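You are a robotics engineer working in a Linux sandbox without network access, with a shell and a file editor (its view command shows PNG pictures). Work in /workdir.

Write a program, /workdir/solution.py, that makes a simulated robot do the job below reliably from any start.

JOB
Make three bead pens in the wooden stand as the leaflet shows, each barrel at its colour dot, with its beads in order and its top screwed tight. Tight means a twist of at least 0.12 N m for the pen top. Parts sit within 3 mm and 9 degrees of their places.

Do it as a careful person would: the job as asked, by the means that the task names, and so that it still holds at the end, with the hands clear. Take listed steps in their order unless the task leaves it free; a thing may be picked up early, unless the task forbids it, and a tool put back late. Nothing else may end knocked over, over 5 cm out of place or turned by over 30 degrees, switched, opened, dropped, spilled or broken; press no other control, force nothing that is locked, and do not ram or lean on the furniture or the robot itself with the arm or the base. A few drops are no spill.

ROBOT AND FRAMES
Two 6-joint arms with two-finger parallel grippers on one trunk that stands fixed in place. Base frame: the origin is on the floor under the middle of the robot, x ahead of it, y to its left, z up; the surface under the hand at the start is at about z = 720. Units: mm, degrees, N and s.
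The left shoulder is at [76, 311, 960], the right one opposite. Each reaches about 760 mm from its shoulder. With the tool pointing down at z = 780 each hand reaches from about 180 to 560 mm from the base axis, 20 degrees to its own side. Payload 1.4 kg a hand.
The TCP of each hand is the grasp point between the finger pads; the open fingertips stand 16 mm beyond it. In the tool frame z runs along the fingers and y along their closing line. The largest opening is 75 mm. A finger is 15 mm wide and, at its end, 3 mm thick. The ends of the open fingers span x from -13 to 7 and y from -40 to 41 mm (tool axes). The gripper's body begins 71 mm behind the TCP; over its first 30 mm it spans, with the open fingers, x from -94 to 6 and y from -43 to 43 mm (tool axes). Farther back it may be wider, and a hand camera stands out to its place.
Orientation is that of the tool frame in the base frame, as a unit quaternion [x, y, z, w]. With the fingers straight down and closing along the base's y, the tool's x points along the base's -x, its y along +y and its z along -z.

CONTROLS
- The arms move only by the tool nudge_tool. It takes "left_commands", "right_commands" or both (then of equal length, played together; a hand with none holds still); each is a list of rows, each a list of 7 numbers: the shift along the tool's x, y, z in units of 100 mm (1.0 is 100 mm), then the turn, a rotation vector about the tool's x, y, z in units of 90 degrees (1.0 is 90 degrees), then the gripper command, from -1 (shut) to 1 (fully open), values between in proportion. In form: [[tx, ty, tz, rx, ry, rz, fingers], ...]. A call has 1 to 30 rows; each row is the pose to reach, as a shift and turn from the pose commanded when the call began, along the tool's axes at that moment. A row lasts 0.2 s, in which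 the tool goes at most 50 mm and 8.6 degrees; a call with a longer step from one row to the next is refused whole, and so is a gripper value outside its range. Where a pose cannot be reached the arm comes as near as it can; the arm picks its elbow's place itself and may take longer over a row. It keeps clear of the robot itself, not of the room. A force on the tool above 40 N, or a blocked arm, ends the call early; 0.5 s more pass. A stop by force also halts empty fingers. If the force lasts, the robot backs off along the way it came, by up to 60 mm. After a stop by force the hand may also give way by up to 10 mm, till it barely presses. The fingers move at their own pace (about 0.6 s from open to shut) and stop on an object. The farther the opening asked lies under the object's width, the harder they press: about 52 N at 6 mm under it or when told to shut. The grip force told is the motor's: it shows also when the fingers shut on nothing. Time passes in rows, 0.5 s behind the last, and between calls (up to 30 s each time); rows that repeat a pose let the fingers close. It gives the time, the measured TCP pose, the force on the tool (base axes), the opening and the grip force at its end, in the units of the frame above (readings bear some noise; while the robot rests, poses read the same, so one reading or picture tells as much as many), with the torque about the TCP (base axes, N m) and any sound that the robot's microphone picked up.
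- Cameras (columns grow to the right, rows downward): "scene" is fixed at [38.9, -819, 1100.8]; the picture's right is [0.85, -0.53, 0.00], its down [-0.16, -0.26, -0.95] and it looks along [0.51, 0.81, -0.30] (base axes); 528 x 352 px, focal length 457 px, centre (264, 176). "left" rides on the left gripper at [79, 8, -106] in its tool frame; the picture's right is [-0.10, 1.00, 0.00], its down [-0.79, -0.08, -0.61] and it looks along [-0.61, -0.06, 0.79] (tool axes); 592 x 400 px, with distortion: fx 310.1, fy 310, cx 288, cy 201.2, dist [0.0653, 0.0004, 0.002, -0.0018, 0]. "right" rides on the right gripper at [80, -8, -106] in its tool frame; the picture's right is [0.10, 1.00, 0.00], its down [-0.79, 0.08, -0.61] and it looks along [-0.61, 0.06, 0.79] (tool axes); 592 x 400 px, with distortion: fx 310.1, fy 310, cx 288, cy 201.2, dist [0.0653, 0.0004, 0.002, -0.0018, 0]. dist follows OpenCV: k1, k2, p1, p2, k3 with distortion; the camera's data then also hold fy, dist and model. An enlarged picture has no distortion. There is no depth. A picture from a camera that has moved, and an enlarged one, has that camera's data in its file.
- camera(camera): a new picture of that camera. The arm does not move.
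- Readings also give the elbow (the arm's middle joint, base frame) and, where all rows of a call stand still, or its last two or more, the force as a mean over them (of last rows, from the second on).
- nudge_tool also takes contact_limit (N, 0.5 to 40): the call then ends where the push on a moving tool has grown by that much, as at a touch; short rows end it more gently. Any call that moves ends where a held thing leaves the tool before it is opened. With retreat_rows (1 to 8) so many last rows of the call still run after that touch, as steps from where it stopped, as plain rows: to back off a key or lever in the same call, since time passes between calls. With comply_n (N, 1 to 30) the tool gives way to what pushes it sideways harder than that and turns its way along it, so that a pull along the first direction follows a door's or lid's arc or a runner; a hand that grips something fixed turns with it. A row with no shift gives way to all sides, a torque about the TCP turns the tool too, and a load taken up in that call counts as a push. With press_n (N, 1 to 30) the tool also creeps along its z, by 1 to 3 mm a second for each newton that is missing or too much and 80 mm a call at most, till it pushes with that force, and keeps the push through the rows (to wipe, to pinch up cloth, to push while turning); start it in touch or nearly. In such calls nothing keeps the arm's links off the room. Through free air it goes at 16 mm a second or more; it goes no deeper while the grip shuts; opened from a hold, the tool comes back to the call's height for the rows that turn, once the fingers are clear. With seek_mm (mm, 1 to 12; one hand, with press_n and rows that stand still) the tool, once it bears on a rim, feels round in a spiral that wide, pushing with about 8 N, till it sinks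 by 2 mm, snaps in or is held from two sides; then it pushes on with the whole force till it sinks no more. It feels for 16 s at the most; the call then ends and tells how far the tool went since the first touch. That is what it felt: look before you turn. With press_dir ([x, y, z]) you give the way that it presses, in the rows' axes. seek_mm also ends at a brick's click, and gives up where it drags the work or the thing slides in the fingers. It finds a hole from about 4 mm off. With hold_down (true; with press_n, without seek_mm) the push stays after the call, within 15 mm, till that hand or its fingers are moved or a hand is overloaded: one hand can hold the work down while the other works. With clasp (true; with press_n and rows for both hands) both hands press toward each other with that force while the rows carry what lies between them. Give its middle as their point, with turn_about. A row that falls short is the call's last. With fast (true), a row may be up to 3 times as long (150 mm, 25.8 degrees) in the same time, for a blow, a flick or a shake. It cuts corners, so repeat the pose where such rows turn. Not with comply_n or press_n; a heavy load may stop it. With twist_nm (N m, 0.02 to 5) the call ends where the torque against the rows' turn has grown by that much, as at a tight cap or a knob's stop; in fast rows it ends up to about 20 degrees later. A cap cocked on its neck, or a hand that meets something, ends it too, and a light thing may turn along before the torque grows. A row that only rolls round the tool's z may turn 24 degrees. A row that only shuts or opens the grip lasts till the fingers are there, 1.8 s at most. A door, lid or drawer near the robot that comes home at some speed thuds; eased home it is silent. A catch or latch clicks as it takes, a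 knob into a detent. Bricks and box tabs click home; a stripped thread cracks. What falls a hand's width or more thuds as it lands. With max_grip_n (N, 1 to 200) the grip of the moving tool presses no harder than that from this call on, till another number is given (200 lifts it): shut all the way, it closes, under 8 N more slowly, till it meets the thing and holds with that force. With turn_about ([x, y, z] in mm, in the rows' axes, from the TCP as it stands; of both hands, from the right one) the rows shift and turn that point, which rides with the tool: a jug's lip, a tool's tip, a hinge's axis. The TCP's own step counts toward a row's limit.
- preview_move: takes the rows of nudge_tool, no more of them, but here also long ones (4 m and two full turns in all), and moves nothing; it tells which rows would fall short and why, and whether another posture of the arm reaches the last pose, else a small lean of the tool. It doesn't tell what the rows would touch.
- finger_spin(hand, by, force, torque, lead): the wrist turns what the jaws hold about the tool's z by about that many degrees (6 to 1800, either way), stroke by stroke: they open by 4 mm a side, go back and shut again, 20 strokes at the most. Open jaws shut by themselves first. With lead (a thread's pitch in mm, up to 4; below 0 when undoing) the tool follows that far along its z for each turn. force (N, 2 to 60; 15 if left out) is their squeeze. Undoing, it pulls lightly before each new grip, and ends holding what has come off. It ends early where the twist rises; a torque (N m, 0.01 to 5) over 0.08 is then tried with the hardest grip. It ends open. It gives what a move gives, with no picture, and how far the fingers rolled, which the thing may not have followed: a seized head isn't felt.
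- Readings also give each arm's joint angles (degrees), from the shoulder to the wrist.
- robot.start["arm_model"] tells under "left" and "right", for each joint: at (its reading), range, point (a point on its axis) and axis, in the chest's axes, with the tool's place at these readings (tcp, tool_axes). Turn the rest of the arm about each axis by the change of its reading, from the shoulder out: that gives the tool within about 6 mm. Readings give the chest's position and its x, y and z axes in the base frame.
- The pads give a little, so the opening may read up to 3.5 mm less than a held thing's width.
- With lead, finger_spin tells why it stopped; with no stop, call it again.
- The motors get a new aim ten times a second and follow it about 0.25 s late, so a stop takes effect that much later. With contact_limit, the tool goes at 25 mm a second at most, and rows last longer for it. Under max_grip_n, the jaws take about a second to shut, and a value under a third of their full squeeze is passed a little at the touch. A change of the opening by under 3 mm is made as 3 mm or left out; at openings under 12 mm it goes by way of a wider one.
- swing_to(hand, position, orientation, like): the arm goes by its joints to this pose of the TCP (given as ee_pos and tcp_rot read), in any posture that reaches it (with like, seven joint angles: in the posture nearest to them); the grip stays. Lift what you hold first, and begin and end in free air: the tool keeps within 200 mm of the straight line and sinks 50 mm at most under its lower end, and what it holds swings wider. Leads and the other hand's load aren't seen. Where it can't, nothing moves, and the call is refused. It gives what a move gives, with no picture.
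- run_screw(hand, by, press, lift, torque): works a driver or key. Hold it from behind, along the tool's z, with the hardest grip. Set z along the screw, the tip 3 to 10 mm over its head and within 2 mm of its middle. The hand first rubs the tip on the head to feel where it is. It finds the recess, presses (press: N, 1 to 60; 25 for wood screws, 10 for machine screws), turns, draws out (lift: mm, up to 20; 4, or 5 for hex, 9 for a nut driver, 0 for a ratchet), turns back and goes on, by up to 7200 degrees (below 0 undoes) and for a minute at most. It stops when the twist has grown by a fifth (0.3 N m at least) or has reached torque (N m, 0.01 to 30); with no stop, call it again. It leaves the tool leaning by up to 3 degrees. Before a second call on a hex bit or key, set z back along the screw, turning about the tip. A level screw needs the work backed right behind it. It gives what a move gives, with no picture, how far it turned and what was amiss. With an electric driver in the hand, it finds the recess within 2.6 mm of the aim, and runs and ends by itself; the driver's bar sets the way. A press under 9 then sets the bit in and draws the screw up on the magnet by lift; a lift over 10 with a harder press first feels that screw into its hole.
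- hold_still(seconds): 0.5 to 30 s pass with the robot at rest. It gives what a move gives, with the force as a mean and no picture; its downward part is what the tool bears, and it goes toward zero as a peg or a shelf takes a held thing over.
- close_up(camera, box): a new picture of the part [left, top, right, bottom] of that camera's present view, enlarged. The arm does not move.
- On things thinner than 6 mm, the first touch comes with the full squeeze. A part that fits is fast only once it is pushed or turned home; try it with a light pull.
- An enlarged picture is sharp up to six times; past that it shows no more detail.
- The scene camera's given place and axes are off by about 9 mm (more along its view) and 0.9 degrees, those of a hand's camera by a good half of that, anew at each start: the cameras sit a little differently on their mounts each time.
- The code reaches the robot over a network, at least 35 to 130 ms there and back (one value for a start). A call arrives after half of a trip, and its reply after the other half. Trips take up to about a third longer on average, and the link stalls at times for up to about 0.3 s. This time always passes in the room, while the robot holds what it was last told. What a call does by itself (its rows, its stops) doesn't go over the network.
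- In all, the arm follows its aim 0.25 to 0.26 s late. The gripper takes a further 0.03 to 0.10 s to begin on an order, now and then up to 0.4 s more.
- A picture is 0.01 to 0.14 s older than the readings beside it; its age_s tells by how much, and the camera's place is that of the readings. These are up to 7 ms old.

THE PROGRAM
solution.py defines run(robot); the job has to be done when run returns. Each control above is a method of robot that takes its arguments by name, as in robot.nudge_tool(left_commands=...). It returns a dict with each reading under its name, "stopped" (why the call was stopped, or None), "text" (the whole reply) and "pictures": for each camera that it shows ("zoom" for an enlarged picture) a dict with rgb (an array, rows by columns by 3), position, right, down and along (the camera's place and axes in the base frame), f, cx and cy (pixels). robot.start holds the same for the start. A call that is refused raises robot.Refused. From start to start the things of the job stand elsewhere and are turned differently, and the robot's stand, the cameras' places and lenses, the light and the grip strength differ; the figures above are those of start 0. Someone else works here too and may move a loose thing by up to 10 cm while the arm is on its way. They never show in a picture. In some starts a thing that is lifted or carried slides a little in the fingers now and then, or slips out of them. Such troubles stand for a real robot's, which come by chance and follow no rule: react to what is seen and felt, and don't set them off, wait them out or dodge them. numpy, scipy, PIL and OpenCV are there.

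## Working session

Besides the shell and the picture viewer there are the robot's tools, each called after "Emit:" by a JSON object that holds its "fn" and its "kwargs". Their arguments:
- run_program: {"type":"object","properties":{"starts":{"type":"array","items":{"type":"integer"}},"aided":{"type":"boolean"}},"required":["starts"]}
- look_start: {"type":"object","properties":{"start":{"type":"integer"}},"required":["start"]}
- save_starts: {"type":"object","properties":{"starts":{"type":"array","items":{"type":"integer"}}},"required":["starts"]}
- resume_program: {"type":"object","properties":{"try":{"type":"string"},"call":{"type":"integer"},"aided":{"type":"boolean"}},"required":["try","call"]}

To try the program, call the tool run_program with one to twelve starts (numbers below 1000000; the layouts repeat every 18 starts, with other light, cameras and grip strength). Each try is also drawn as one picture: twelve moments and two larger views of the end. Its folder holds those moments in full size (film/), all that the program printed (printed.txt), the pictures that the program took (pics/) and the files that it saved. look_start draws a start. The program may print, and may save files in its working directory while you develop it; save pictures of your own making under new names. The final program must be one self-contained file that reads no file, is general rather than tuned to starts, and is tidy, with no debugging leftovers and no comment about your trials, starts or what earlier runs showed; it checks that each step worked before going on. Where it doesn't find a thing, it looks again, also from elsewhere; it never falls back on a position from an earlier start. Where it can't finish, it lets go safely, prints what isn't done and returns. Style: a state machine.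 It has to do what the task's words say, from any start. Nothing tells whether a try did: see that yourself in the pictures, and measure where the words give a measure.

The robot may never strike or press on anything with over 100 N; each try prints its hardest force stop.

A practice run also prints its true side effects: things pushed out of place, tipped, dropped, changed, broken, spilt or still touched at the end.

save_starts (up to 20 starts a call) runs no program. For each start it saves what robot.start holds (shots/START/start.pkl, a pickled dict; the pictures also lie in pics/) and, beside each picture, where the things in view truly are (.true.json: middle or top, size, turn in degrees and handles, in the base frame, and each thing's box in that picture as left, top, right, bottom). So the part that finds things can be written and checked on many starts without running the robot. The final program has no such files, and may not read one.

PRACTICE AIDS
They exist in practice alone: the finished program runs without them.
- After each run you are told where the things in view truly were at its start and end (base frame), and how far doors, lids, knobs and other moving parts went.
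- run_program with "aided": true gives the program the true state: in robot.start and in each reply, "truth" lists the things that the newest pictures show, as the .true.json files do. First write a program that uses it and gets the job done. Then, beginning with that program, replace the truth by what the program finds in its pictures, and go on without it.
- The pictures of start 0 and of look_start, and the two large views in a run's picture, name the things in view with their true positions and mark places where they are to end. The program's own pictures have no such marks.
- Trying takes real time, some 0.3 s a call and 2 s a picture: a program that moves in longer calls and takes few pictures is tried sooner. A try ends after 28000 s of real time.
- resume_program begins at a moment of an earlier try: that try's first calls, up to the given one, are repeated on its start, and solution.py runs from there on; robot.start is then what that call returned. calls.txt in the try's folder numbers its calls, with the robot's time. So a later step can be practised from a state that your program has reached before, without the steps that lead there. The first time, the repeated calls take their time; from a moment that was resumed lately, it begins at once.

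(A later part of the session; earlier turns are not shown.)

```bash
cd /workdir; cat src/70_work.py
```

```text
# ---------------------------------------------------------------- the steps of the work

@dataclass
class Held:
    """A part in a hand, with its middle (a barrel: its foot) and its axis in the tool's frame."""
    arm: Arm
    part: Part
    grip: Grip
    centre: np.ndarray
    axis: np.ndarray
    width: float
    tries: int = 0

    def __post_init__(self):
        self.taken_at = self.centre

    @property
    def shifted(self):
        return np.linalg.norm(self.centre - self.taken_at) > 3.5

    @property
    def bore(self):
        """Where the bore of a bead or top begins."""
        return self.centre - self.part.shape.height / 2 * self.axis

    @property
    def skin(self):
        """Points that span a bead or top and the ends of the fingers on it."""
        return np.vstack([self.centre + self.part.shape.hull() @ frame(self.axis).T, *finger_ends(self.width)])

    @property
    def load(self):
        """Balls (x, y, z, radius) that fill the part."""
        if not self.part.barrel:
            return [np.r_[self.centre, 9]]
        return [np.r_[self.centre + length * self.axis, 5] for length in range(5, 140, 10)]

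    @property
    def lost(self):
        return self.arm.width < self.width - 4

    @property
    def upright_tilt(self):
        """The tool's tilt at which the part stands upright."""
        return np.degrees(np.arctan2(-self.axis[0], -self.axis[2]))

    def lowest(self, tilt):
        """The point under the part's middle that is level with whatever reaches lowest at a tilt."""
        up = attitude(0, tilt)[2]
        return self.centre + up * ((self.skin - self.centre) @ up).min()


@dataclass
class Sight:
    """A rod's tip as the watching hand sees it, and by how much that hand sees the other off its readings."""
    tip: np.ndarray
    offset: np.ndarray
    known: bool = False

    @property
    def target(self):
        """The tip for the hand that holds the part."""
        return self.tip - self.offset


class Worker(Scout):
    """Takes parts and builds the pens."""

    def __init__(self, robot):
        super().__init__(robot)
        self.watcher = None

    # ---- taking a bead or a top

    def reach_for(self, part, grip):
        """Opens the hand over a part and looks at it from there."""
        grip.arm.opening = jaws_for(part.shape)
        self.travel(grip.arm, grip.p + 45 * UP, grip.yaw, grip.tilt)
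        return grip.arm.look(3.5, at=part.centre)

    def straddle(self, part, grip):
        """Sets the open fingers down on both sides of a part; gives its middle in the tool's frame."""
        arm = grip.arm
        goal = pinch_poses(self.room, part, np.array([grip.yaw]), np.array([grip.tilt]))[0][0]
        wanted = grip.rot.T @ (part.centre - goal)
        corner = HEEL - [TIP_WIDTH * (grip.tilt < 0), 0, 0]
        landing = goal + grip.rot @ corner
        plumb = self.room.off_mat(part.centre) > -8 or np.hypot(*(landing - arm.chain.base)[:2]) < UNDER_SHOULDER
        arm.go((goal + 20 * UP, grip.yaw, grip.tilt), pace=12)
        arm.hover(landing - 2.5 * UP, grip.rot, corner, 8, 1.2, plumb=plumb)
        landed = landing
        for attempt in range(4):
            arm.touch_down(corner, min(landing[2], landed[2]), plumb)
            landed = arm.locate(corner)
            centre = part.centre + np.clip(landed[2] - landing[2] - 0.8, -7, 3) * UP
            view = arm.look(4, at=centre)
            patch = Patch(view, centre, detail=6.0)
            shift, score, _ = fit_outline(patch, centre, part.shape, 5, part.axis)
            dbg('low', part.kind, score, shift, centre[2] - part.centre[2])
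            if score < 0.35:
                break
            p, rot = arm.pose()
            point = rot.T @ (meeting(view.planes(patch.pixel(shift)), centre, (5, 5, 0.6)) - p)
            miss = rot @ (point - wanted) * [1, 1, 0]
            dbg('  miss', turn(UP, -grip.yaw) @ miss)
            ahead, leeway = miss @ level(grip.yaw), 0.25 * attempt
            if -2.5 - leeway < ahead < (1.5 if part.shape is FLAT else 2.5) + leeway and np.linalg.norm(miss) < 3.5:
                return point * [1, 0, 1]
            arm.dip(-5, corner, plumb=plumb)
            arm.hover(landed + miss, grip.rot, corner, 3, 1.0, 1.5, plumb)
        arm.rise(45)
        raise Trouble("the %s part did not come between the fingers" % part.kind)

    def take(self, part, grip):
        arm = grip.arm
        centre = self.straddle(part, grip)
        arm.grip(0, max_grip_n=22)
        held = Held(arm, part, grip, centre, arm.pose()[1].T @ part.axis, arm.width)
        dbg('grip', arm.width, arm.squeeze)
        if abs(arm.width - part.shape.width + 1) > 3.5:
            self.room.empty_grips += [part.centre] * (arm.width < 3)
            self.let_go(arm, part.shape)
            raise Trouble("the fingers did not close on the %s part" % part.kind)
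        self.held = held
        self.room.parts.remove(part)
        arm.shift(10 * UP, pace=4)
        arm.rise(35)
        self.check_hold()

    def check_hold(self):
        if self.held.lost:
            raise Trouble("the %s part slipped out" % self.held.part.kind)

    def let_go(self, arm, shape):
        arm.grip(jaws_for(shape))
        arm.shift(12 * UP, pace=5)
        arm.rise(35)

    def set_down(self, pen):
        """Puts the held bead or top on a free spot of the mat; gives where its middle should be."""
        held, arm, shape = self.held, self.held.arm, self.held.part.shape
        self.park(self.room.other(arm))
        (spot, yaw), tilt = free_spot(self.room, held, pen), held.grip.last_tilt
        rot = attitude(yaw, tilt)
        lowest = held.lowest(tilt)
        dbg('set down', spot, yaw, tilt, rot @ held.axis, lowest - held.centre)
        self.travel(arm, spot + 40 * UP - rot @ lowest, yaw, tilt)
        self.check_hold()
        arm.go((spot + 12 * UP - rot @ lowest, yaw, tilt), pace=8)
        arm.touch_down(lowest, spot[2], plumb=True)
        centre = arm.locate(held.centre) * [1, 1, 0] + (spot[2] + shape.height / 2) * UP
        dbg('  down', arm.locate(lowest) - spot, arm.force, arm.width)
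        self.held = None
        self.let_go(arm, shape)
        return centre

    # ---- barrels

    def take_barrel(self, barrel, grip):
        arm = grip.arm
        arm.opening = 32
        self.travel(arm, grip.p + 15 * UP - 40 * level(grip.yaw), grip.yaw, grip.tilt)
        view = arm.look(3, at=barrel.mark.at - 10 * UP)
        seen = barrel_near(view, barrel.kind, barrel.mark.at, 14)
        if not seen:
            self.room.barrels.remove(barrel)
            raise Trouble("the %s barrel is not where it was" % barrel.kind)
        self.calibration.add(seen, barrel.mark, 0.3)
        self.calibration.solve(2)
        view.place()
        neck = meeting(view.planes(seen.pixel), barrel.mark.at)
        goal = neck - BARREL_GRIP * UP
        arm.go((goal, grip.yaw, grip.tilt), pace=8)
        arm.settle(goal, grip.rot, across=1.0, along=2.0)
        arm.grip(0, max_grip_n=200)
        dbg('barrel', barrel.kind, arm.side, grip.yaw, grip.tilt, arm.pose()[0] - goal, arm.width, arm.squeeze)
        if not 6 < arm.width < 11:
            arm.grip(32)
            arm.shift(15 * UP - 40 * level(grip.yaw))
            raise Trouble("the fingers did not close on the %s barrel" % barrel.kind)
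        p, rot = arm.pose()
        foot = neck - (BARREL_LENGTH - COLLAR) * UP
        self.held = Held(arm, barrel, grip, rot.T @ (foot - p), rot.T @ UP, arm.width)
        self.room.barrels.remove(barrel)
        arm.shift(50 * UP, pace=6)
        self.check_hold()

    def measure_barrel(self, pen):
        """Finds where the held barrel is, as against its socket, and how it leans."""
        held, arm, mouth = self.held, self.held.arm, pen.socket.at
        p, rot = arm.pose()
        axis = rot @ held.axis
        end = p + rot @ held.centre + NIB * axis
        views = arm.look(2, at=end + 10 * UP), self.room.other(arm).look(3, at=end - 8 * UP)
        own, side = seen = [barrel_near(view, pen.colour, end, 16, axis, np.arange(-20, 21.0)) for view in views]
        patch = Patch(views[1], mouth, (26, 26))
        place, depth = hole_in(patch, mouth, SOCKET_RADIUS, 12)
        dbg('  foot', place, depth, [s and round(s.score, 2) for s in seen])
        if not all(seen) or depth < 0.2:
            raise Trouble("the %s barrel is not to be seen over its socket" % pen.colour)
        end = meeting(views[0].planes(own.pixel)[:1] + moved(views[1].planes(side.pixel), mouth - patch.room(place)), end)
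        axis = unit(meeting([(unit(np.cross(one.view.ray(one.pixel), one.axis)), 0 * UP) for one in seen], axis))
        dbg('  in hand', rot.T @ (end - NIB * axis - p) - held.centre, axis * 57, 'off', end - NIB * axis - mouth)
        held.centre, held.axis = rot.T @ (end - NIB * axis - p), rot.T @ axis
        return Seen("socket", views[1], patch.pixel(place), mouth, depth)

    def seat(self, pen, swing):
        """Lets the held barrel down into its socket."""
        held, arm, mouth, yaw = self.held, self.held.arm, pen.socket.at, self.held.grip.last_yaw
        rot = attitude(yaw, held.upright_tilt)
        self.travel(arm, mouth + 25 * UP - rot @ held.centre, yaw, held.upright_tilt)
        self.check_hold()
        self.watch(arm, mouth + 20 * UP, yaw, pen, swing)
        for _ in range(3):
            for _ in range(2):
                socket = self.measure_barrel(pen)
                arm.hover(mouth, attitude(yaw, held.upright_tilt), held.centre, 6, 1.0)
                self.check_hold()
            sunk = arm.sink(arm.locate(held.centre)[2] - mouth[2] + 26, held.centre, patience=2)
            depth = mouth[2] - arm.locate(held.centre)[2]
            dbg(' sunk', sunk, depth, arm.force)
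            self.check_hold()
            if depth > NIB + 2:
                break
            arm.dip(-depth - 16, held.centre)
        else:
            raise Trouble("the %s barrel does not go into its socket" % pen.colour)
        self.leave_barrel()
        self.calibration.add(socket, pen.socket, 0.4)
        self.calibration.solve(2)

    def put_back(self):
        """Lets the held barrel down into the rack where it stood."""
        held, arm, yaw = self.held, self.held.arm, self.held.grip.yaw
        rot, mouth = attitude(yaw, held.upright_tilt), held.part.mark.at * [1, 1, 0] + RACK_TOP_Z * UP
        self.park(self.room.other(arm))
        self.travel(arm, mouth + 25 * UP - rot @ held.centre, yaw, held.upright_tilt)
        arm.hover(mouth, rot, held.centre, 6, 1.0)
        arm.sink(26, held.centre)
        self.leave_barrel()
        self.room.barrels.append(held.part)

    def leave_barrel(self):
        arm, self.held = self.held.arm, None
        arm.grip(16)
        arm.grip(30)
        arm.shift(-35 * level(arm.yaw))

    # ---- threading

    def watch(self, arm, target, yaw, pen, swing):
        """Brings the other hand's camera to look at a point of a pen, swung round from an arm's heading."""
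        self.watcher = self.room.other(arm)
        if not self.face(self.watcher, target, yaw + swing * arm.sign, 48, 250, ignore=[pen], sway=(30, 18, 70)):
            raise Trouble("no place to watch the %s pen from" % pen.colour)

    def rod_planes(self, pen, view, tip, cover, reach):
        """The planes in which a view shows a rod's tip; the points of cover span what may hide it."""
        drops = np.arange(0, 40, 0.5)
        clear = beyond(rim(view.project(cover)), view.project(tip - drops[:, None] * UP)) / view.scale(tip)
        covered = drops[clear < 1.5].max(initial=0)
        bare = pen.tip[2] - pen.filled(pen.layers)[2]
        planes = []
        if bare - covered < 10:
            centre = pen.filled(pen.layers - 1) + tip - pen.tip
            patch = Patch(view, centre, (24, 30), 5.0)
            shift, score = fit_pair(patch, [hull + tip - pen.tip for hull in pen.hulls(pen.layers - 1)], reach)
            dbg('  bead below', score, shift)
            if score > 0.42:
                tip, reach = tip + patch.room(shift) - centre, 2
                planes = view.planes(view.project(tip))
        if bare - covered > 3.5:
            seen = rod_near(view, tip - covered * UP, min(bare - covered - 1, 22), reach, end=not covered)
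            dbg('  rod', view.arm.side, seen and seen.score, covered, seen and planes and np.array([n @ (view.at + view.ray(seen.pixel) * np.linalg.norm(tip - view.at) - a) for n, a in planes]))
            if seen:
                planes[:1 if covered else 2] = view.planes(seen.pixel)[:1 if covered else 2]
        return planes

    def find_held(self, own, side):
        """Finds the held part by its own hand's picture and one from the side; gives the offset between them."""
        held, arm, shape = self.held, self.held.arm, self.held.part.shape
        p, rot = arm.pose()
        centre, axis = p + rot @ held.taken_at, rot @ held.axis
        patch = Patch(own, centre, detail=6.0)
        shift, score, _ = fit_outline(patch, centre, shape, 7, axis)
        centre = meeting(own.planes(patch.pixel(shift)), centre, (2, 2, 2))
        held.centre = rot.T @ (centre - p)
        if score < 0.42:
            raise Trouble("the %s part has turned in the fingers" % held.part.kind)
        patch = Patch(side, centre, (34, 34), 5.0)
        found, fingers, cover = fingers_near(patch, p, rot, arm.width, rim(patch.flat(centre + shape.hull())))
        if fingers < 0.4:
            raise Trouble("the %s hand is not to be seen from the side" % arm.side)
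        ray = unit(centre - own.at)
        slide = DEPTH_DOUBT * patch.flat(centre + ray)
        weight = np.linalg.inv(np.outer(slide, slide) + 0.6 ** 2 * np.eye(2))
        shift, arc = arc_near(patch, patch.room(found), shape, axis, cover, weight)
        dbg('  held own %.2f fingers %.2f' % (score, fingers), found, 'arc %.2f' % arc, shift, 'depth %.1f' % (DEPTH_DOUBT * slide @ weight @ shift))
        if arc > 0.9:
            centre, found = centre + DEPTH_DOUBT * (slide @ weight @ shift) * ray, found + shift
        held.centre = rot.T @ (centre - p)
        return patch.room(found) - patch.room(patch.flat(centre))

    def measure(self, pen, sight):
        """Finds the held part and the rod's tip in both hands' pictures; gives the way from the tip to the bore."""
        held, arm = self.held, self.held.arm
        middle = (arm.locate(held.centre) + sight.target - 6 * UP) / 2
        own, side = arm.look(3.2, at=middle), self.watcher.look(3.8, at=middle + sight.offset + 3 * UP)
        sight.offset = self.find_held(own, side)
        p, rot = arm.pose()
        cover, reach = p + held.skin @ rot.T, 4 if sight.known else 11
        across = self.rod_planes(pen, side, sight.tip, cover + sight.offset + (not sight.known) * 10 * UP, reach)
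        if across:
            sight.tip = meeting(across, sight.tip)
        along = moved(self.rod_planes(pen, own, sight.target, cover, reach), sight.offset)
        if along:
            sight.tip = meeting(across + along[:1], sight.tip)
        dbg('  measure', sight.offset, 'hold', held.centre - held.taken_at, 'tip', sight.tip - pen.tip, 'rel', arm.locate(held.bore) - sight.target, 'res', np.array([normal @ (sight.tip - at) for normal, at in along[1:]]))
        RES[:] = [normal @ (sight.tip - at) for normal, at in along[1:]]
        agreed = all(abs(normal @ (sight.tip - at)) < 3 for normal, at in along)
        if not sight.known and not (across and along and agreed):
            raise Trouble("the rod of the %s pen is not to be seen" % pen.colour)
        sight.known = True
        return arm.locate(held.bore) - sight.target

    def line_up(self, pen, rot, sight):
        """Brings the held part's bore over a rod's tip."""
        held, arm = self.held, self.held.arm
        for attempt in range(6):
            out = self.measure(pen, sight)
            miss = np.linalg.norm(out + (out[2] + 0.5) * arm.arc(held.bore, arm.q))
            if 1.0 < out[2] < 8 and miss < 0.5 + 0.2 * attempt:
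                return
            ok = arm.hover(sight.target - 0.5 * UP, rot, held.bore, 5.5, 0.45, 1.5)
            dbg('  hover', ok, 'was %.1f' % miss)
            self.check_hold()
        raise Trouble("the %s part does not come over the rod of the %s pen" % (held.part.kind, pen.colour))

    def is_on(self, pen, sight, enough):
        """Whether the pictures show a rod to be so far in the held part."""
        try:
            out = self.measure(pen, sight)
        except Trouble:
            return False
        return np.hypot(*out[:2]) < 3.0 and out[2] < -enough

    def lifts_pen(self, pen, sight):
        """Whether a pen comes along when the held top is lifted a little; if so it is let down again."""
        held, arm, beads = self.held, self.held.arm, pen.filled(1) + sight.tip - pen.tip
        before = Patch(self.watcher.look(3.5, at=beads), beads, (6, 16))
        lift = -arm.dip(-12, held.bore)
        after = Patch(self.watcher.look(3.5, at=beads), beads, (21, 31))
        shift, _ = after.summit(-cv2.matchTemplate(after.image, before.image, cv2.TM_SQDIFF))
        dbg('  pull', lift, shift)
        if shift[1] < 3:
            return False
        arm.sink(lift, held.bore, patience=1)
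        return True

    def thread(self, pen, swing):
        """Puts the held bead or top on a pen's rod, and lets go once the rod is found to be in it."""
        held, arm, shape, tilt = self.held, self.held.arm, self.held.part.shape, self.held.upright_tilt
        depth, enough = (5.5, 2.8) if shape is CAP else (11.0, 6.0)
        yaw = threading_yaws(self.room, arm, pen, [tilt])[tilt][0]
        rot, sight = attitude(yaw, tilt), Sight(pen.tip, np.zeros(3))
        self.travel(arm, pen.tip + 30 * UP - rot @ held.bore, yaw, tilt)
        self.check_hold()
        arm.hover(pen.tip, rot, held.bore, 13, 3.0, 3.0)
        self.watch(arm, pen.tip, yaw, pen, swing)
        self.line_up(pen, rot, sight)
        ok = arm.sink(arm.locate(held.bore)[2] - sight.target[2] + depth, held.bore, patience=2)
        dbg(' sunk', ok, arm.force)
        self.check_hold()
        if not (self.is_on(pen, sight, enough) and not PULL(pen, shape) or shape is CAP and self.lifts_pen(pen, sight)):
            raise Trouble("the %s part does not go on the %s pen" % (held.part.kind, pen.colour))
        arm.grip(jaws_for(shape) + 2)
        self.held = None
        arm.shift(30 * UP - 15 * level(yaw))

    @staticmethod
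    def shows_layer(view, pen, layer):
        """Whether a view shows the part of a layer in its place; the barrel is layer -1."""
        if layer < 0:
            return barrel_near(view, pen.colour, pen.neck, 11) is not None
        shape, colour = KINDS[LEAFLET[pen.colour][layer]]
        patch = Patch(view, pen.middle(layer), (24, 36), 5.0)
        place, _ = fit_pair(patch, pen.hulls(layer), 11)
        shift, score, _ = fit_outline(patch, patch.room(place), shape, 1.5)
        gap = colour_gap(body_colour(patch, place + shift, 0.4 * shape.width), colour)
        dbg('check', LEAFLET[pen.colour][layer], score, place, 'gap', gap)
        return score > 0.38 and gap < 0.45

    def has_layer(self, pen, layer, watcher=None):
        """Looks for the part of a layer on its pen: with a camera that is watching, and then from elsewhere."""
        middle = pen.filled(max(layer, 0))
        if watcher and self.shows_layer(watcher.look(3.5, at=middle), pen, layer):
            return True
        for swing, arm in itertools.product((-40, 10), self.arms):
            self.park(self.room.other(arm))
            if self.face(arm, middle, self.azimuth(arm, middle) + swing * arm.sign, 45, 220, ignore=[pen]):
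                if self.shows_layer(arm.look(3.5, at=middle), pen, layer):
                    return True
        return False

    # ---- screwing

    def barrel_from_side(self, pen, stance):
        """The upright plane in which the other hand sees a pen's barrel, as against the holding hand's fingers."""
        arm, middle = stance.holder, pen.neck - 20 * UP - 10 * level(stance.yaw)
        if not self.face(stance.turner, middle, stance.yaw + 70 * arm.sign, 45, 250, ignore=[pen], sway=(35, 20, 70)):
            return []
        view, (p, rot) = stance.turner.look(3.2, at=middle), arm.pose()
        patch = Patch(view, p + rot @ HEEL, (34, 34), 5.0)
        found, fingers, _ = fingers_near(patch, p, rot, arm.width, rim(patch.flat(pen.hulls(0)[1])))
        neck = barrel_near(view, pen.colour, pen.neck + patch.room(found) - patch.point, 12)
        dbg('  side', fingers, found, neck and neck.score, neck and Patch(view, pen.neck).flat(view.at + 200 * view.ray(neck.pixel)))
        if fingers < 0.45 or not neck:
            return []
        return moved(view.planes(neck.pixel)[:1], patch.point - patch.room(found))

    def hold_barrel(self, pen, stance, deeper):
        """Grips a pen's barrel between the stand and its first bead."""
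        arm, rot = stance.holder, attitude(stance.yaw, HOLD_TILT)
        arm.opening = 30
        self.travel(arm, *standoff(pen, stance.yaw))
        view = arm.look(3, at=pen.neck - 10 * UP)
        neck = barrel_near(view, pen.colour, pen.neck, 14)
        if not neck:
            raise Trouble("the %s barrel is not to be seen" % pen.colour)
        shift = meeting(view.planes(neck.pixel) + self.barrel_from_side(pen, stance), pen.neck, (4, 4, 4)) - pen.neck
        waist = pen.waist + np.r_[shift[:2], np.clip(shift[2], -6, 1)] + deeper * level(stance.yaw)
        arm.go((waist + 4 * UP - rot @ HOLD_POINT, stance.yaw, HOLD_TILT), pace=5)
        ok = arm.settle(waist, rot, HOLD_POINT, across=0.8, along=1.2)
        arm.grip(0, max_grip_n=200)
        dbg('holder', 'shift', turn(UP, -stance.yaw) @ shift, 'own', turn(UP, -stance.yaw) @ (meeting(view.planes(neck.pixel), pen.neck, (4, 4, 4)) - pen.neck), ok, arm.locate(HOLD_POINT) - waist, arm.width, arm.squeeze, arm.force)
        self.check_barrel(pen, arm.width)
        PEEK(self, pen, stance)

    @staticmethod
    def check_barrel(pen, width):
        if not 7.5 < width < 10.5:
            raise Trouble("the fingers do not hold the %s barrel" % pen.colour)

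    def find_top(self, pen, stance):
        """Where the top's middle is, as seen from the ends and the middle of the turning hand's stroke."""
        arm, planes, above = stance.turner, [], pen.crown + 22 * UP
        arm.opening = TURN_OPENING
        start = above - attitude(stance.last, stance.tilt) @ stance.point
        self.travel(arm, start, stance.last, stance.tilt, hands_gap=0)
        arm.wary = True
        for yaw in (stance.last, stance.first, (stance.first + stance.last) / 2):
            arm.pivot(above, stance.point, yaw, stance.tilt)
            view = arm.look(3.5, at=pen.crown)
            patch = Patch(view, pen.crown, (24, 24), 5.0)
            shift, score, _ = fit_outline(patch, pen.crown, CAP, 11)
            dbg('  top', score, shift)
            if score > 0.48:
                planes += view.planes(patch.pixel(shift))
        if len(planes) < 4:
            raise Trouble("the top of the %s pen is not to be seen" % pen.colour)
        centre = meeting(planes, pen.crown, (4, 4, 2))
        dbg('  centre', centre - pen.crown, [round(n @ (centre - at), 1) for n, at in planes])
        return centre

    def stroke(self, stance, centre, bias, opening):
        """Turns the open hand back round a top, and then on at this opening; gives the turn and its last twist."""
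        arm = stance.turner
        stance.first = arm.pivot(centre + bias, stance.point, stance.first, stance.tilt, opening=TURN_OPENING)
        bias += 0.5 * np.clip(centre - arm.locate(stance.point), -3, 3)
        arm.settle(centre, attitude(stance.first, stance.tilt), stance.point, across=2.0, along=1.6, tries=6)
        if stance.first - stance.last < 18 or np.linalg.norm(centre - arm.locate(stance.point)) > 5:
            raise Trouble("the %s hand has no room to turn" % arm.side)
        start = arm.yaw
        was = arm.locate(stance.point) - centre
        stance.last = arm.pivot(centre, stance.point, stance.last, stance.tilt, opening=opening, max_grip_n=200)
        dbg('stroke', was, arm.locate(stance.point) - centre, '%.0f M %.2f w %.1f' % (wrap(start - arm.yaw), arm.twist(centre), arm.width), arm.force, stance.first, stance.last, [l[:80] for l in arm.reply['text'].split('\n') if not l.startswith(('left','right','chest','time'))])
        result = wrap(start - arm.yaw), arm.twist(centre)
        STATE(arm)
        return result

    def tighten(self, pen, stance):
        """Turns a top stroke by stroke, until it has time and again taken more than the twist asked for."""
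        arm, bias, limit = stance.turner, np.zeros(3), max(MOST_TURN, pen.turned + 400)
        centre = self.find_top(pen, stance)
        arm.hover(centre, attitude(arm.yaw, stance.tilt), stance.point, 0, 1.5, 2.0)
        idle = np.mean([self.stroke(stance, centre, bias, TURN_OPENING)[1] for _ in range(3)])
        while pen.excess < EXCESS:
            if pen.turned > limit:
                raise Trouble("the top of the %s pen does not get tight" % pen.colour)
            if pen.excess > 0:
                stance.first = min(stance.first, stance.last + SHORT_STROKE)
            turned, twist = self.stroke(stance, centre, bias, 0)
            self.check_barrel(pen, arm.reply[stance.holder.side + "_grip_width"])
            if abs(arm.width - CAP.width + 1) > 2:
                raise Trouble("the fingers did not stay on the top of the %s pen" % pen.colour)
            pen.turned += max(turned, 10)
            pen.excess = max(pen.excess + np.clip(twist - idle - TIGHT, -0.03, 0.05), 0)
            if pen.excess == 0:
                centre = centre - THREAD_PITCH * turned / 360 * UP
        pen.tight = True

    def leave_pen(self, stance):
        """Takes both hands off a pen."""
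        turner, holder = stance.turner, stance.holder
        if turner.wary:
            turner.grip(TURN_OPENING)
            turner.shift(40 * UP)
            turner.wary = False
        holder.grip(24)
        holder.shift(6 * UP - 24 * level(holder.yaw), pace=6)
        for arm in (turner, holder):
            self.park(arm)
```

```bash
cd /workdir; cat src/60_survey.py src/80_job.py
```

```text
# ---------------------------------------------------------------- looking round

# Where the cameras look: a point of the board's left half, the hand's swing and tilt, and the distance.
STATIONS = ((-155, 330, 0, 0, 280), (10, 320, -15, 15, 260), (0, 90, 15, 20, 270), (-150, 100, 25, 0, 280),
            (-15, 0, -15, 35, 240))
FAR_STATIONS = ((110, 40, -40, 15, 260), (140, 230, 0, 20, 280), (80, 450, 0, 15, 280), (-110, 520, 10, 0, 280),
                (-170, 230, -30, 0, 230), (-90, 20, -40, 0, 230))


class Scout:
    """Moves the cameras about, and keeps the room and the calibration up with what they show."""

    def __init__(self, robot):
        self.arms = [Arm(robot, side) for side in ("left", "right")]
        self.room = Room(self.arms)
        self.calibration = Calibration(self.arms)
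        self.held = None
        self.tips = []
        self.views, self.visited = [], []

    # ---- moving

    def travel(self, arm, p, yaw, tilt, **margins):
        load = self.held.load if self.held and self.held.arm is arm else ()
        for _ in range(2):
            if not arm.in_step:
                arm.resync()
            path = self.room.way_to(arm, p, yaw, tilt, load, **margins)
            if path is None:
                raise Trouble("no clear way for the %s arm" % arm.side)
            if arm.follow(path):
                return
        raise Trouble("the %s arm did not get through" % arm.side)

    def park(self, arm):
        home = np.array([255.0, 410.0 * arm.sign, 960.0])
        if np.linalg.norm(arm.pose()[0] - home) > 25:
            self.travel(arm, home, 20.0 * arm.sign, 5.0, least=0.0)

    def face(self, arm, target, yaw, tilt, distance, **wishes):
        """Brings an arm's camera to bear on a target; tells whether it could."""
        for pose in itertools.islice(self.room.viewpoints(arm, target, yaw, tilt, distance, **wishes), 3):
            try:
                self.travel(arm, *pose)
                return True
            except Trouble:
                continue
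        return False

    def azimuth(self, arm, point):
        return heading(point - arm.chain.base)

    # ---- the first survey

    def measure_fingers(self, arm):
        """Notes where the open fingertips show, until they have been seen well twice."""
        if sum(seen.view.arm is arm for seen in self.tips) < 4:
            view = arm.look(2.4, at=arm.locate(HEEL))
            pair = [fingertip(view, side, arm.width) for side in (-1, 1)]
            if all(pair):
                self.tips += pair

    def find_stand(self):
        """Sets the board's rough place from the first sockets that a wide picture shows."""
        views, found = [], []
        for x, y, tilt in ((290, 200, 8), (350, 150, 20), (240, 150, 0), (380, 300, 20)):
            for arm in self.arms:
                arm.opening = FULL_OPENING
                at = np.array([x, y * arm.sign, 960.0])
                self.travel(arm, at, -20.0 * arm.sign, tilt)
                views.append(arm.look())
                arm.white = mat_colour([view for view in views if view.arm is arm])
                self.measure_fingers(arm)
                found += sockets(views[-1])
            if len(found) >= 2:
                break
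        else:
            raise Trouble("the stand is not to be seen")
        offsets = {colour + " socket": (1 - k) * SOCKET_PITCH for k, colour in enumerate(LEAFLET)}
        self.room.origin = np.median([seen.anchor * [1, 1, 0] - [0, offsets[seen.kind], 0] for seen in found], 0)
        return views

    def sweep(self, arm, stations):
        """Pictures of an arm's half of the board, in postures like those of its work."""
        views = []
        self.park(self.room.other(arm))
        for x, y, swing, tilt, distance in stations:
            target = self.room.on_board([x, y * arm.sign, STAND_TOP_Z + 5])
            if self.face(arm, target, self.azimuth(arm, target) + swing * arm.sign, tilt, distance):
                views += [arm.look()] + [arm.look(2.4, centre=np.array([column, 0])) for column in (172, 412)]
                self.measure_fingers(arm)
        return views

    def survey(self):
        views = self.find_stand()
        for arm in self.arms:
            views += self.sweep(arm, STATIONS)
            arm.white = mat_colour([view for view in views if view.arm is arm and view.f < 400])
        self.calibrate(views)
        self.list_barrels(views)
        self.views, self.visited = views, [part.centre for part in self.room.parts]
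        for kind in KINDS:
            self.follow_leads(kind)

    def calibrate(self, views):
        """Calibrates on the things that are one of a kind, then on all sockets and upright beads."""
        seen = [one for view in views for one in sockets(view) + upright_beads(view)]
        single = [one for one in seen if sum(one.kind in layers for layers in LEAFLET.values()) < 2]
        for chosen, apart, leeway in ((single, np.inf, 2.0), (seen, 7.0, 0.3)):
            self.calibration = Calibration(self.arms)
            for one in self.tips:
                self.calibration.add(one, noise=0.12)
            groups = self.group(chosen, apart)
            marks = [self.mark(group, leeway) for group in groups]
            self.room.pens = []
            for colour in LEAFLET:
                own = [mark for mark, group in zip(marks, groups) if group[0].kind == colour + " socket"]
                if not own:
                    raise Trouble("the %s dot is not to be seen" % colour)
                self.room.pens.append(Pen(colour, own[0]))
            row = sorted((pen.socket for pen in self.room.pens), key=lambda mark: mark.at[1])
            self.calibration.spans = [(a, b, SOCKET_PITCH) for a, b in zip(row, row[1:])]
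            self.calibration.solve(12)
            self.room.align()
            for view in views:
                view.place()
        self.room.parts = []
        for mark, group in zip(marks, groups):
            kind = group[0].kind
            if len(group) > 1 and self.missing(kind) > 0:
                self.room.parts.append(Part(kind, mark, KINDS[kind][0].mouth, UP))

    def resting(self, seen):
        """Where the anchor of something seen is, given that it rests on the mat or on the table."""
        at = seen.view.on_level(seen.pixel, seen.anchor[2])
        if seen.kind in KINDS and self.room.off_mat(at) > 3:
            return seen.view.on_level(seen.pixel, seen.anchor[2] - MAT_Z + TABLE_Z)
        return at

    def group(self, seen, apart):
        """Sorts sightings into groups that show the same thing, the best seen first."""
        groups = []
        for one in sorted(seen, key=lambda one: -one.score):
            for group in groups:
                if group[0].kind == one.kind and np.linalg.norm(self.resting(group[0]) - self.resting(one)) < apart:
                    group.append(one)
                    break
            else:
                groups.append([one])
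        return sorted(groups, key=lambda group: -sum(one.score for one in group))

    def mark(self, group, leeway):
        """A new mark for a group of sightings, which go into the calibration."""
        at = np.median([self.resting(one) for one in group], 0)
        at[2] = self.resting(group[0])[2]
        mark = Mark(at, 4.0 if group[0].kind in KINDS and abs(self.room.off_mat(at) - 3) < 4 else leeway)
        for one in group:
            self.calibration.add(one, mark, 0.3 + 0.3 / one.view.scale(at))
        return mark

    def list_barrels(self, views):
        neck = self.room.on_board(RACK + (BARREL_LENGTH - COLLAR) * UP)
        seen = [one for view in views if view.shows(neck, -60) for one in barrels_near(view, neck)]
        self.room.barrels = []
        for colour in (pen.colour for pen in self.room.pens if not pen.seated):
            for group in self.group([one for one in seen if one.kind == colour + " barrel"], 7.0)[:1]:
                self.room.barrels.append(Part(colour, self.mark(group, 1.5), axis=UP, barrel=True))
        self.calibration.solve(2)

    def find_barrel(self, colour):
        """The barrel of a colour; the rack is looked at anew if it is not listed."""
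        if all(barrel.kind != colour for barrel in self.room.barrels):
            neck = self.room.on_board(RACK + (BARREL_LENGTH - COLLAR) * UP)
            self.list_barrels(self.surroundings(neck, 30))
        for barrel in self.room.barrels:
            if barrel.kind == colour:
                return barrel
        raise Trouble("the %s barrel is not to be found" % colour)

    def find_pens(self):
        """Looks whether the stand has been moved, and if so notes where its sockets are now."""
        views = self.surroundings(self.room.origin + STAND_TOP_Z * UP, 30)
        for pen in self.room.pens:
            if pen.seated:
                anchor, seen = pen.neck, [barrel_near(view, pen.colour, pen.neck, 40) for view in views]
            else:
                anchor = pen.socket.at
                seen = [one for view in views for one in sockets(view) if one.kind == pen.colour + " socket"]
            planes = [plane for one in seen if one for plane in one.view.planes(one.pixel)]
            if len(planes) > 2:
                shift = (meeting(planes, anchor, (50, 50, 2)) - anchor) * [1, 1, 0]
                dbg('pen moved', pen.colour, shift)
                if np.linalg.norm(shift) > 5:
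                    pen.socket = Mark(pen.socket.at + shift, pen.socket.leeway)
        self.room.align()

    # ---- finding beads and tops

    def listed(self, kind):
        return [part for part in self.room.parts if part.kind == kind]

    def missing(self, kind):
        """How many parts of a kind the pens still need beyond those that are listed."""
        return sum(LEAFLET[pen.colour][pen.layers:].count(kind) for pen in self.room.pens) - len(self.listed(kind))

    def nearer_arm(self, point):
        return self.arms[int(point[1] < 0)]

    def follow_leads(self, kind):
        """Studies the likeliest new places that the latest views show, until no part of a kind is missing."""
        if self.missing(kind) <= 0:
            return
        seen, rest = [], KINDS[kind][0].height / 2
        for view in self.views:
            view.place()
            places = view.on_level(view.project(likely_places(view, kind)), MAT_Z + rest)
            seen += filter(None, (part_near(view, kind, at, 6) for at in places[self.room.gaps(places) > 0]))
        places = [np.median([self.resting(one) for one in group], 0) for group in self.group(seen, 7.0)]
        fresh = (at for at in places if all(np.linalg.norm(at - old) > 10 for old in self.visited))
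        for at in itertools.islice(fresh, self.missing(kind) + 3):
            if self.missing(kind) > 0:
                self.study(kind, at)

    def study(self, kind, at):
        """Looks closely at a place and lists the part that lies there, with the way it lies."""
        arm, shape, sightings, looks = self.nearer_arm(at), KINDS[kind][0], [], 0
        self.visited.append(at)
        if sum(np.linalg.norm(at - old) < 8 for old in self.room.empty_grips) > 1:
            return
        self.park(self.room.other(arm))
        for swing in (0, 55, -55, 100, -100):
            if looks - len(sightings) == 2 or len(sightings) == 3:
                break
            if not self.face(arm, at, self.azimuth(arm, at) + swing, 5, 200, sway=(30, 45, 60)):
                continue
            view, looks = arm.look(4, at=at), looks + 1
            for bead in upright_beads(view):
                if bead.score > 0.5 and np.linalg.norm(self.resting(bead) - at) < 14:
                    dbg('study upright', kind, bead.kind, bead.score)
                    return self.enter([bead], KINDS[bead.kind][0].mouth, UP)
            seen = part_near(view, kind, view.on_level(view.project(at), MAT_Z + shape.height / 2), 9)
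            dbg('study', kind, at, seen and seen.score)
            if seen:
                sightings.append(seen)
                at = self.resting(seen)
        if sightings:
            axis, score = resting_axis(sightings, shape)
            if score > (0.5 if is_grey(kind) else 0.62) + 0.08 * (len(sightings) == 1):
                self.enter(sightings, 0.0, axis)

    def enter(self, sightings, rise, axis):
        """Lists a part in place of any other that was thought to be there."""
        part = Part(sightings[0].kind, self.mark(sightings, 0.7), rise, axis, heading(axis))
        self.calibration.solve(2)
        self.room.parts = [old for old in self.room.parts if np.linalg.norm(old.centre - part.centre) > 9] + [part]

    def surroundings(self, at, tilt=0):
        """Wide pictures of the table round a point."""
        arm, views = self.room.other(self.held.arm) if self.held else self.nearer_arm(at), []
        self.park(self.room.other(arm))
        for swing in (-25, 25):
            if self.face(arm, at, self.azimuth(arm, at) + swing, tilt, 300):
                views.append(arm.look())
        return views

    def search(self, kind, views):
        self.views, self.visited = views, [part.centre for part in self.room.parts]
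        self.follow_leads(kind)

    def look_near(self, kind, last_seen):
        """Looks for a missing part at and round the place where it was last seen."""
        at = last_seen * [1, 1, 0] + (self.room.floor(last_seen) + 7) * UP
        if self.room.gaps(at) > 0:
            self.study(kind, at)
        if self.missing(kind) > 0:
            self.search(kind, self.surroundings(at))

    def look_everywhere(self, kind):
        """Looks ever farther afield until a part of this kind is listed; tells whether it is."""
        for stations, arm in itertools.product((STATIONS, FAR_STATIONS), self.arms):
            self.search(kind, self.sweep(arm, stations))
            if self.listed(kind):
                return True
        return False

    def confirm(self, part, view):
        """Checks in a close view that a part still lies as listed, and refines its place."""
        beads = [bead for bead in upright_beads(view) if bead.kind == part.kind] if part.rise else []
        seen = min(beads, key=lambda bead: np.linalg.norm(bead.anchor - part.mark.at), default=None)
        if seen is None or np.linalg.norm(self.resting(seen) - part.mark.at) > 10:
            patch = Patch(view, part.centre, (22, 22))
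            shift, score, _ = fit_outline(patch, part.centre, part.shape, 7, part.axis)
            gap = colour_gap(body_colour(patch, shift, 0.4 * part.shape.width), KINDS[part.kind][1])
            dbg('confirm by outline', part.kind, score, gap)
            if score < 0.36 or gap > 0.6:
                raise Trouble("the %s part is not where it was" % part.kind)
            at = view.on_level(patch.pixel(shift), part.centre[2]) + part.rise * UP
            seen = Seen(part.kind, view, view.project(at), at, score)
        at = view.on_level(seen.pixel, part.mark.at[2])
        dbg('confirm', part.kind, seen.score, at - part.mark.at)
        if np.linalg.norm(at - part.mark.at) > 4:
            part.mark = Mark(at, part.mark.leeway)
        self.calibration.add(seen, part.mark, 0.2)
        self.calibration.solve(2)
        view.place()
        part.facing = fit_outline(Patch(view, part.centre), part.centre, part.shape, 2.0, part.axis)[2]

# ---------------------------------------------------------------- the job, as a state machine

MOST_SETBACKS = 10


class Job(Worker):
    """Each state is a method that returns the next state; any trouble leads to the state recover."""

    def __init__(self, robot):
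        super().__init__(robot)
        self.faults = (Trouble, robot.Refused)
        self.pen = self.kind = self.part = self.stance = None
        self.last_seen = self.failed = None
        self.tally = Counter()
        self.given_up = []

    def run(self):
        state = self.look_round
        while state:
            try:
                dbg('STATE', state.__name__, self.pen and self.pen.colour, self.kind, max(arm.reply['time_s'] for arm in self.arms))
                HOOK(self, state)
                state = state()
            except self.faults as trouble:
                print("Trouble:", trouble)
                dbg('TROUBLE', trouble)
                self.failed = state.__name__
                self.tally[self.pen, self.kind] += 1
                state = self.recover if self.setbacks < MOST_SETBACKS + 4 else self.finish

    @property
    def setbacks(self):
        """How often the present step has been held up."""
        return self.tally[self.pen, self.kind]

    def in_turn(self, *choices):
        """The first choice at first, and the next one after each setback."""
        return choices[self.setbacks % len(choices)]

    def look_round(self):
        self.survey()
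        return self.choose

    def choose(self):
        """Goes by the leaflet: the barrels, the beads layer by layer, the tops, and then the screwing."""
        pens = [pen for pen in self.room.pens if not pen.tight and pen not in self.given_up]
        if not pens:
            return self.finish
        self.pen = min(pens, key=lambda pen: pen.seated + pen.layers)
        self.kind = self.pen.due
        if self.setbacks >= MOST_SETBACKS:
            return self.give_up
        if self.kind is None:
            return self.screw
        if self.kind == "barrel":
            return self.fetch_barrel
        return self.fetch if self.listed(self.kind) else self.search_table

    def search_table(self):
        """Looks all over the table for a part of the kind that is due."""
        if not self.look_everywhere(self.kind):
            self.tally[self.pen, self.kind] += 3
            raise Trouble("no %s part is to be found" % self.kind)
        return self.fetch

    def look_again(self):
        """Finds out what has become of a bead or top that is no longer where it was listed."""
        self.room.parts = [part for part in self.room.parts if part is not self.part]
        self.look_near(self.kind, self.last_seen)
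        return self.choose

    def fetch_barrel(self):
        self.part = self.find_barrel(self.pen.colour)
        grip = barrel_grip(self.room, self.part, self.pen)
        if not grip:
            raise Trouble("the %s barrel is out of reach" % self.pen.colour)
        self.park(self.room.other(grip.arm))
        self.take_barrel(self.part, grip)
        return self.place

    def fetch(self):
        """Takes the handiest part of the kind that is due; one that lies badly is first moved."""
        plans = [(plan_grip(self.room, part, self.pen), part) for part in self.listed(self.kind)]
        grip, self.part = min(plans, key=lambda plan: plan[0].cost if plan[0] else np.inf)
        self.last_seen = self.part.centre
        for again in (False, True):
            if grip is None:
                raise Trouble("the %s part is out of reach" % self.kind)
            dbg('grip', self.kind, grip.direct, grip.arm.side, self.part.centre, grip.yaw, grip.tilt, grip.last_tilt, grip.cost)
            self.room.tried.append(grip)
            self.park(self.room.other(grip.arm))
            self.confirm(self.part, self.reach_for(self.part, grip))
            if again or self.part.suits(grip.yaw):
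                break
            self.room.tried.pop()
            grip = plan_grip(self.room, self.part, self.pen)
        self.take(self.part, grip)
        return self.place if grip.direct else self.move

    def move(self):
        """Puts the held part down where it can be taken better."""
        self.last_seen = self.set_down(self.pen)
        self.tally[self.pen, self.kind] += 1
        return self.look_again

    def place(self):
        self.last_seen = self.pen.socket.at
        self.held.tries += 1
        self.park(self.room.other(self.held.arm))
        if self.kind == "barrel":
            self.seat(self.pen, self.in_turn(105, 75, 125, 55))
        else:
            self.thread(self.pen, self.in_turn(58, 58, 70, 48))
        return self.check

    def check(self):
        """Looks whether the part has come to its place."""
        pen = self.pen
        if not self.has_layer(pen, pen.layers if pen.seated else -1, self.watcher):
            raise Trouble("the %s part is not on the %s pen" % (self.kind, pen.colour))
        pen.layers += pen.seated
        pen.seated = True
        return self.choose

    def screw(self):
        for arm in self.arms:
            arm.opening = 30
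            self.park(arm)
        choices = stances(self.room, self.pen)
        if not choices:
            raise Trouble("the hands cannot both reach the %s pen" % self.pen.colour)
        self.stance = stance = self.in_turn(*choices[:4])
        dbg('stance', stance.holder.side, stance.yaw, stance.tilt, stance.first, stance.last)
        self.hold_barrel(self.pen, stance, self.in_turn(2.0, 0.5, 3.5))
        self.tighten(self.pen, stance)
        return self.leave

    def leave(self):
        stance, self.stance = self.stance, None
        self.leave_pen(stance)
        if self.pen.tight and not self.has_layer(self.pen, 4):
            self.pen.tight = False
            raise Trouble("the %s pen does not stand complete" % self.pen.colour)
        return self.choose if self.pen.tight else self.inspect

    def recover(self):
        """Takes the hands away from the work, and decides how to go on."""
        if self.pen is None:
            return self.look_round
        if self.stance:
            return self.leave
        if self.held:
            self.held.arm.rise(25, pace=5)
            if self.held.lost:
                self.last_seen, self.held = self.held.arm.pose()[0], None
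                if np.linalg.norm(self.last_seen - self.pen.tip) < 60:
                    return self.check
        if self.failed in ("check", "leave") or (self.failed == "place" and self.setbacks > 1):
            return self.inspect
        return self.resume

    def inspect(self):
        """Looks whether the stand has been moved, or the pen has lost its last part."""
        self.find_pens()
        if self.pen.layers and not self.has_layer(self.pen, self.pen.layers - 1):
            self.pen.layers -= 1
            self.pen.turned = self.pen.excess = 0.0
        return self.resume

    def resume(self):
        """Tries the step again, with a new grip if the old one is in doubt."""
        held = self.held
        if not held:
            return self.look_again if self.kind in KINDS and self.failed != "search_table" else self.choose
        if self.setbacks >= MOST_SETBACKS:
            return self.give_up
        sound = held.grip.direct and held.tries < 2 and not held.shifted and self.kind == self.pen.due
        return self.place if held.part.barrel or sound else self.move

    def give_up(self):
        """Leaves a pen unfinished, with nothing in the hands, and goes on with the others."""
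        if self.held and self.held.part.barrel:
            self.put_back()
        elif self.held:
            self.set_down(self.pen)
        self.given_up.append(self.pen)
        return self.choose

    def finish(self):
        for arm in self.arms:
            try:
                self.park(arm)
            except self.faults:
                print("The %s hand could not be taken home." % arm.side)
        done = [pen.colour for pen in self.room.pens if pen.tight]
        for colour in LEAFLET:
            if colour not in done:
                print("Not done: the %s pen." % colour)


def run(robot):
    Job(robot).run()
```

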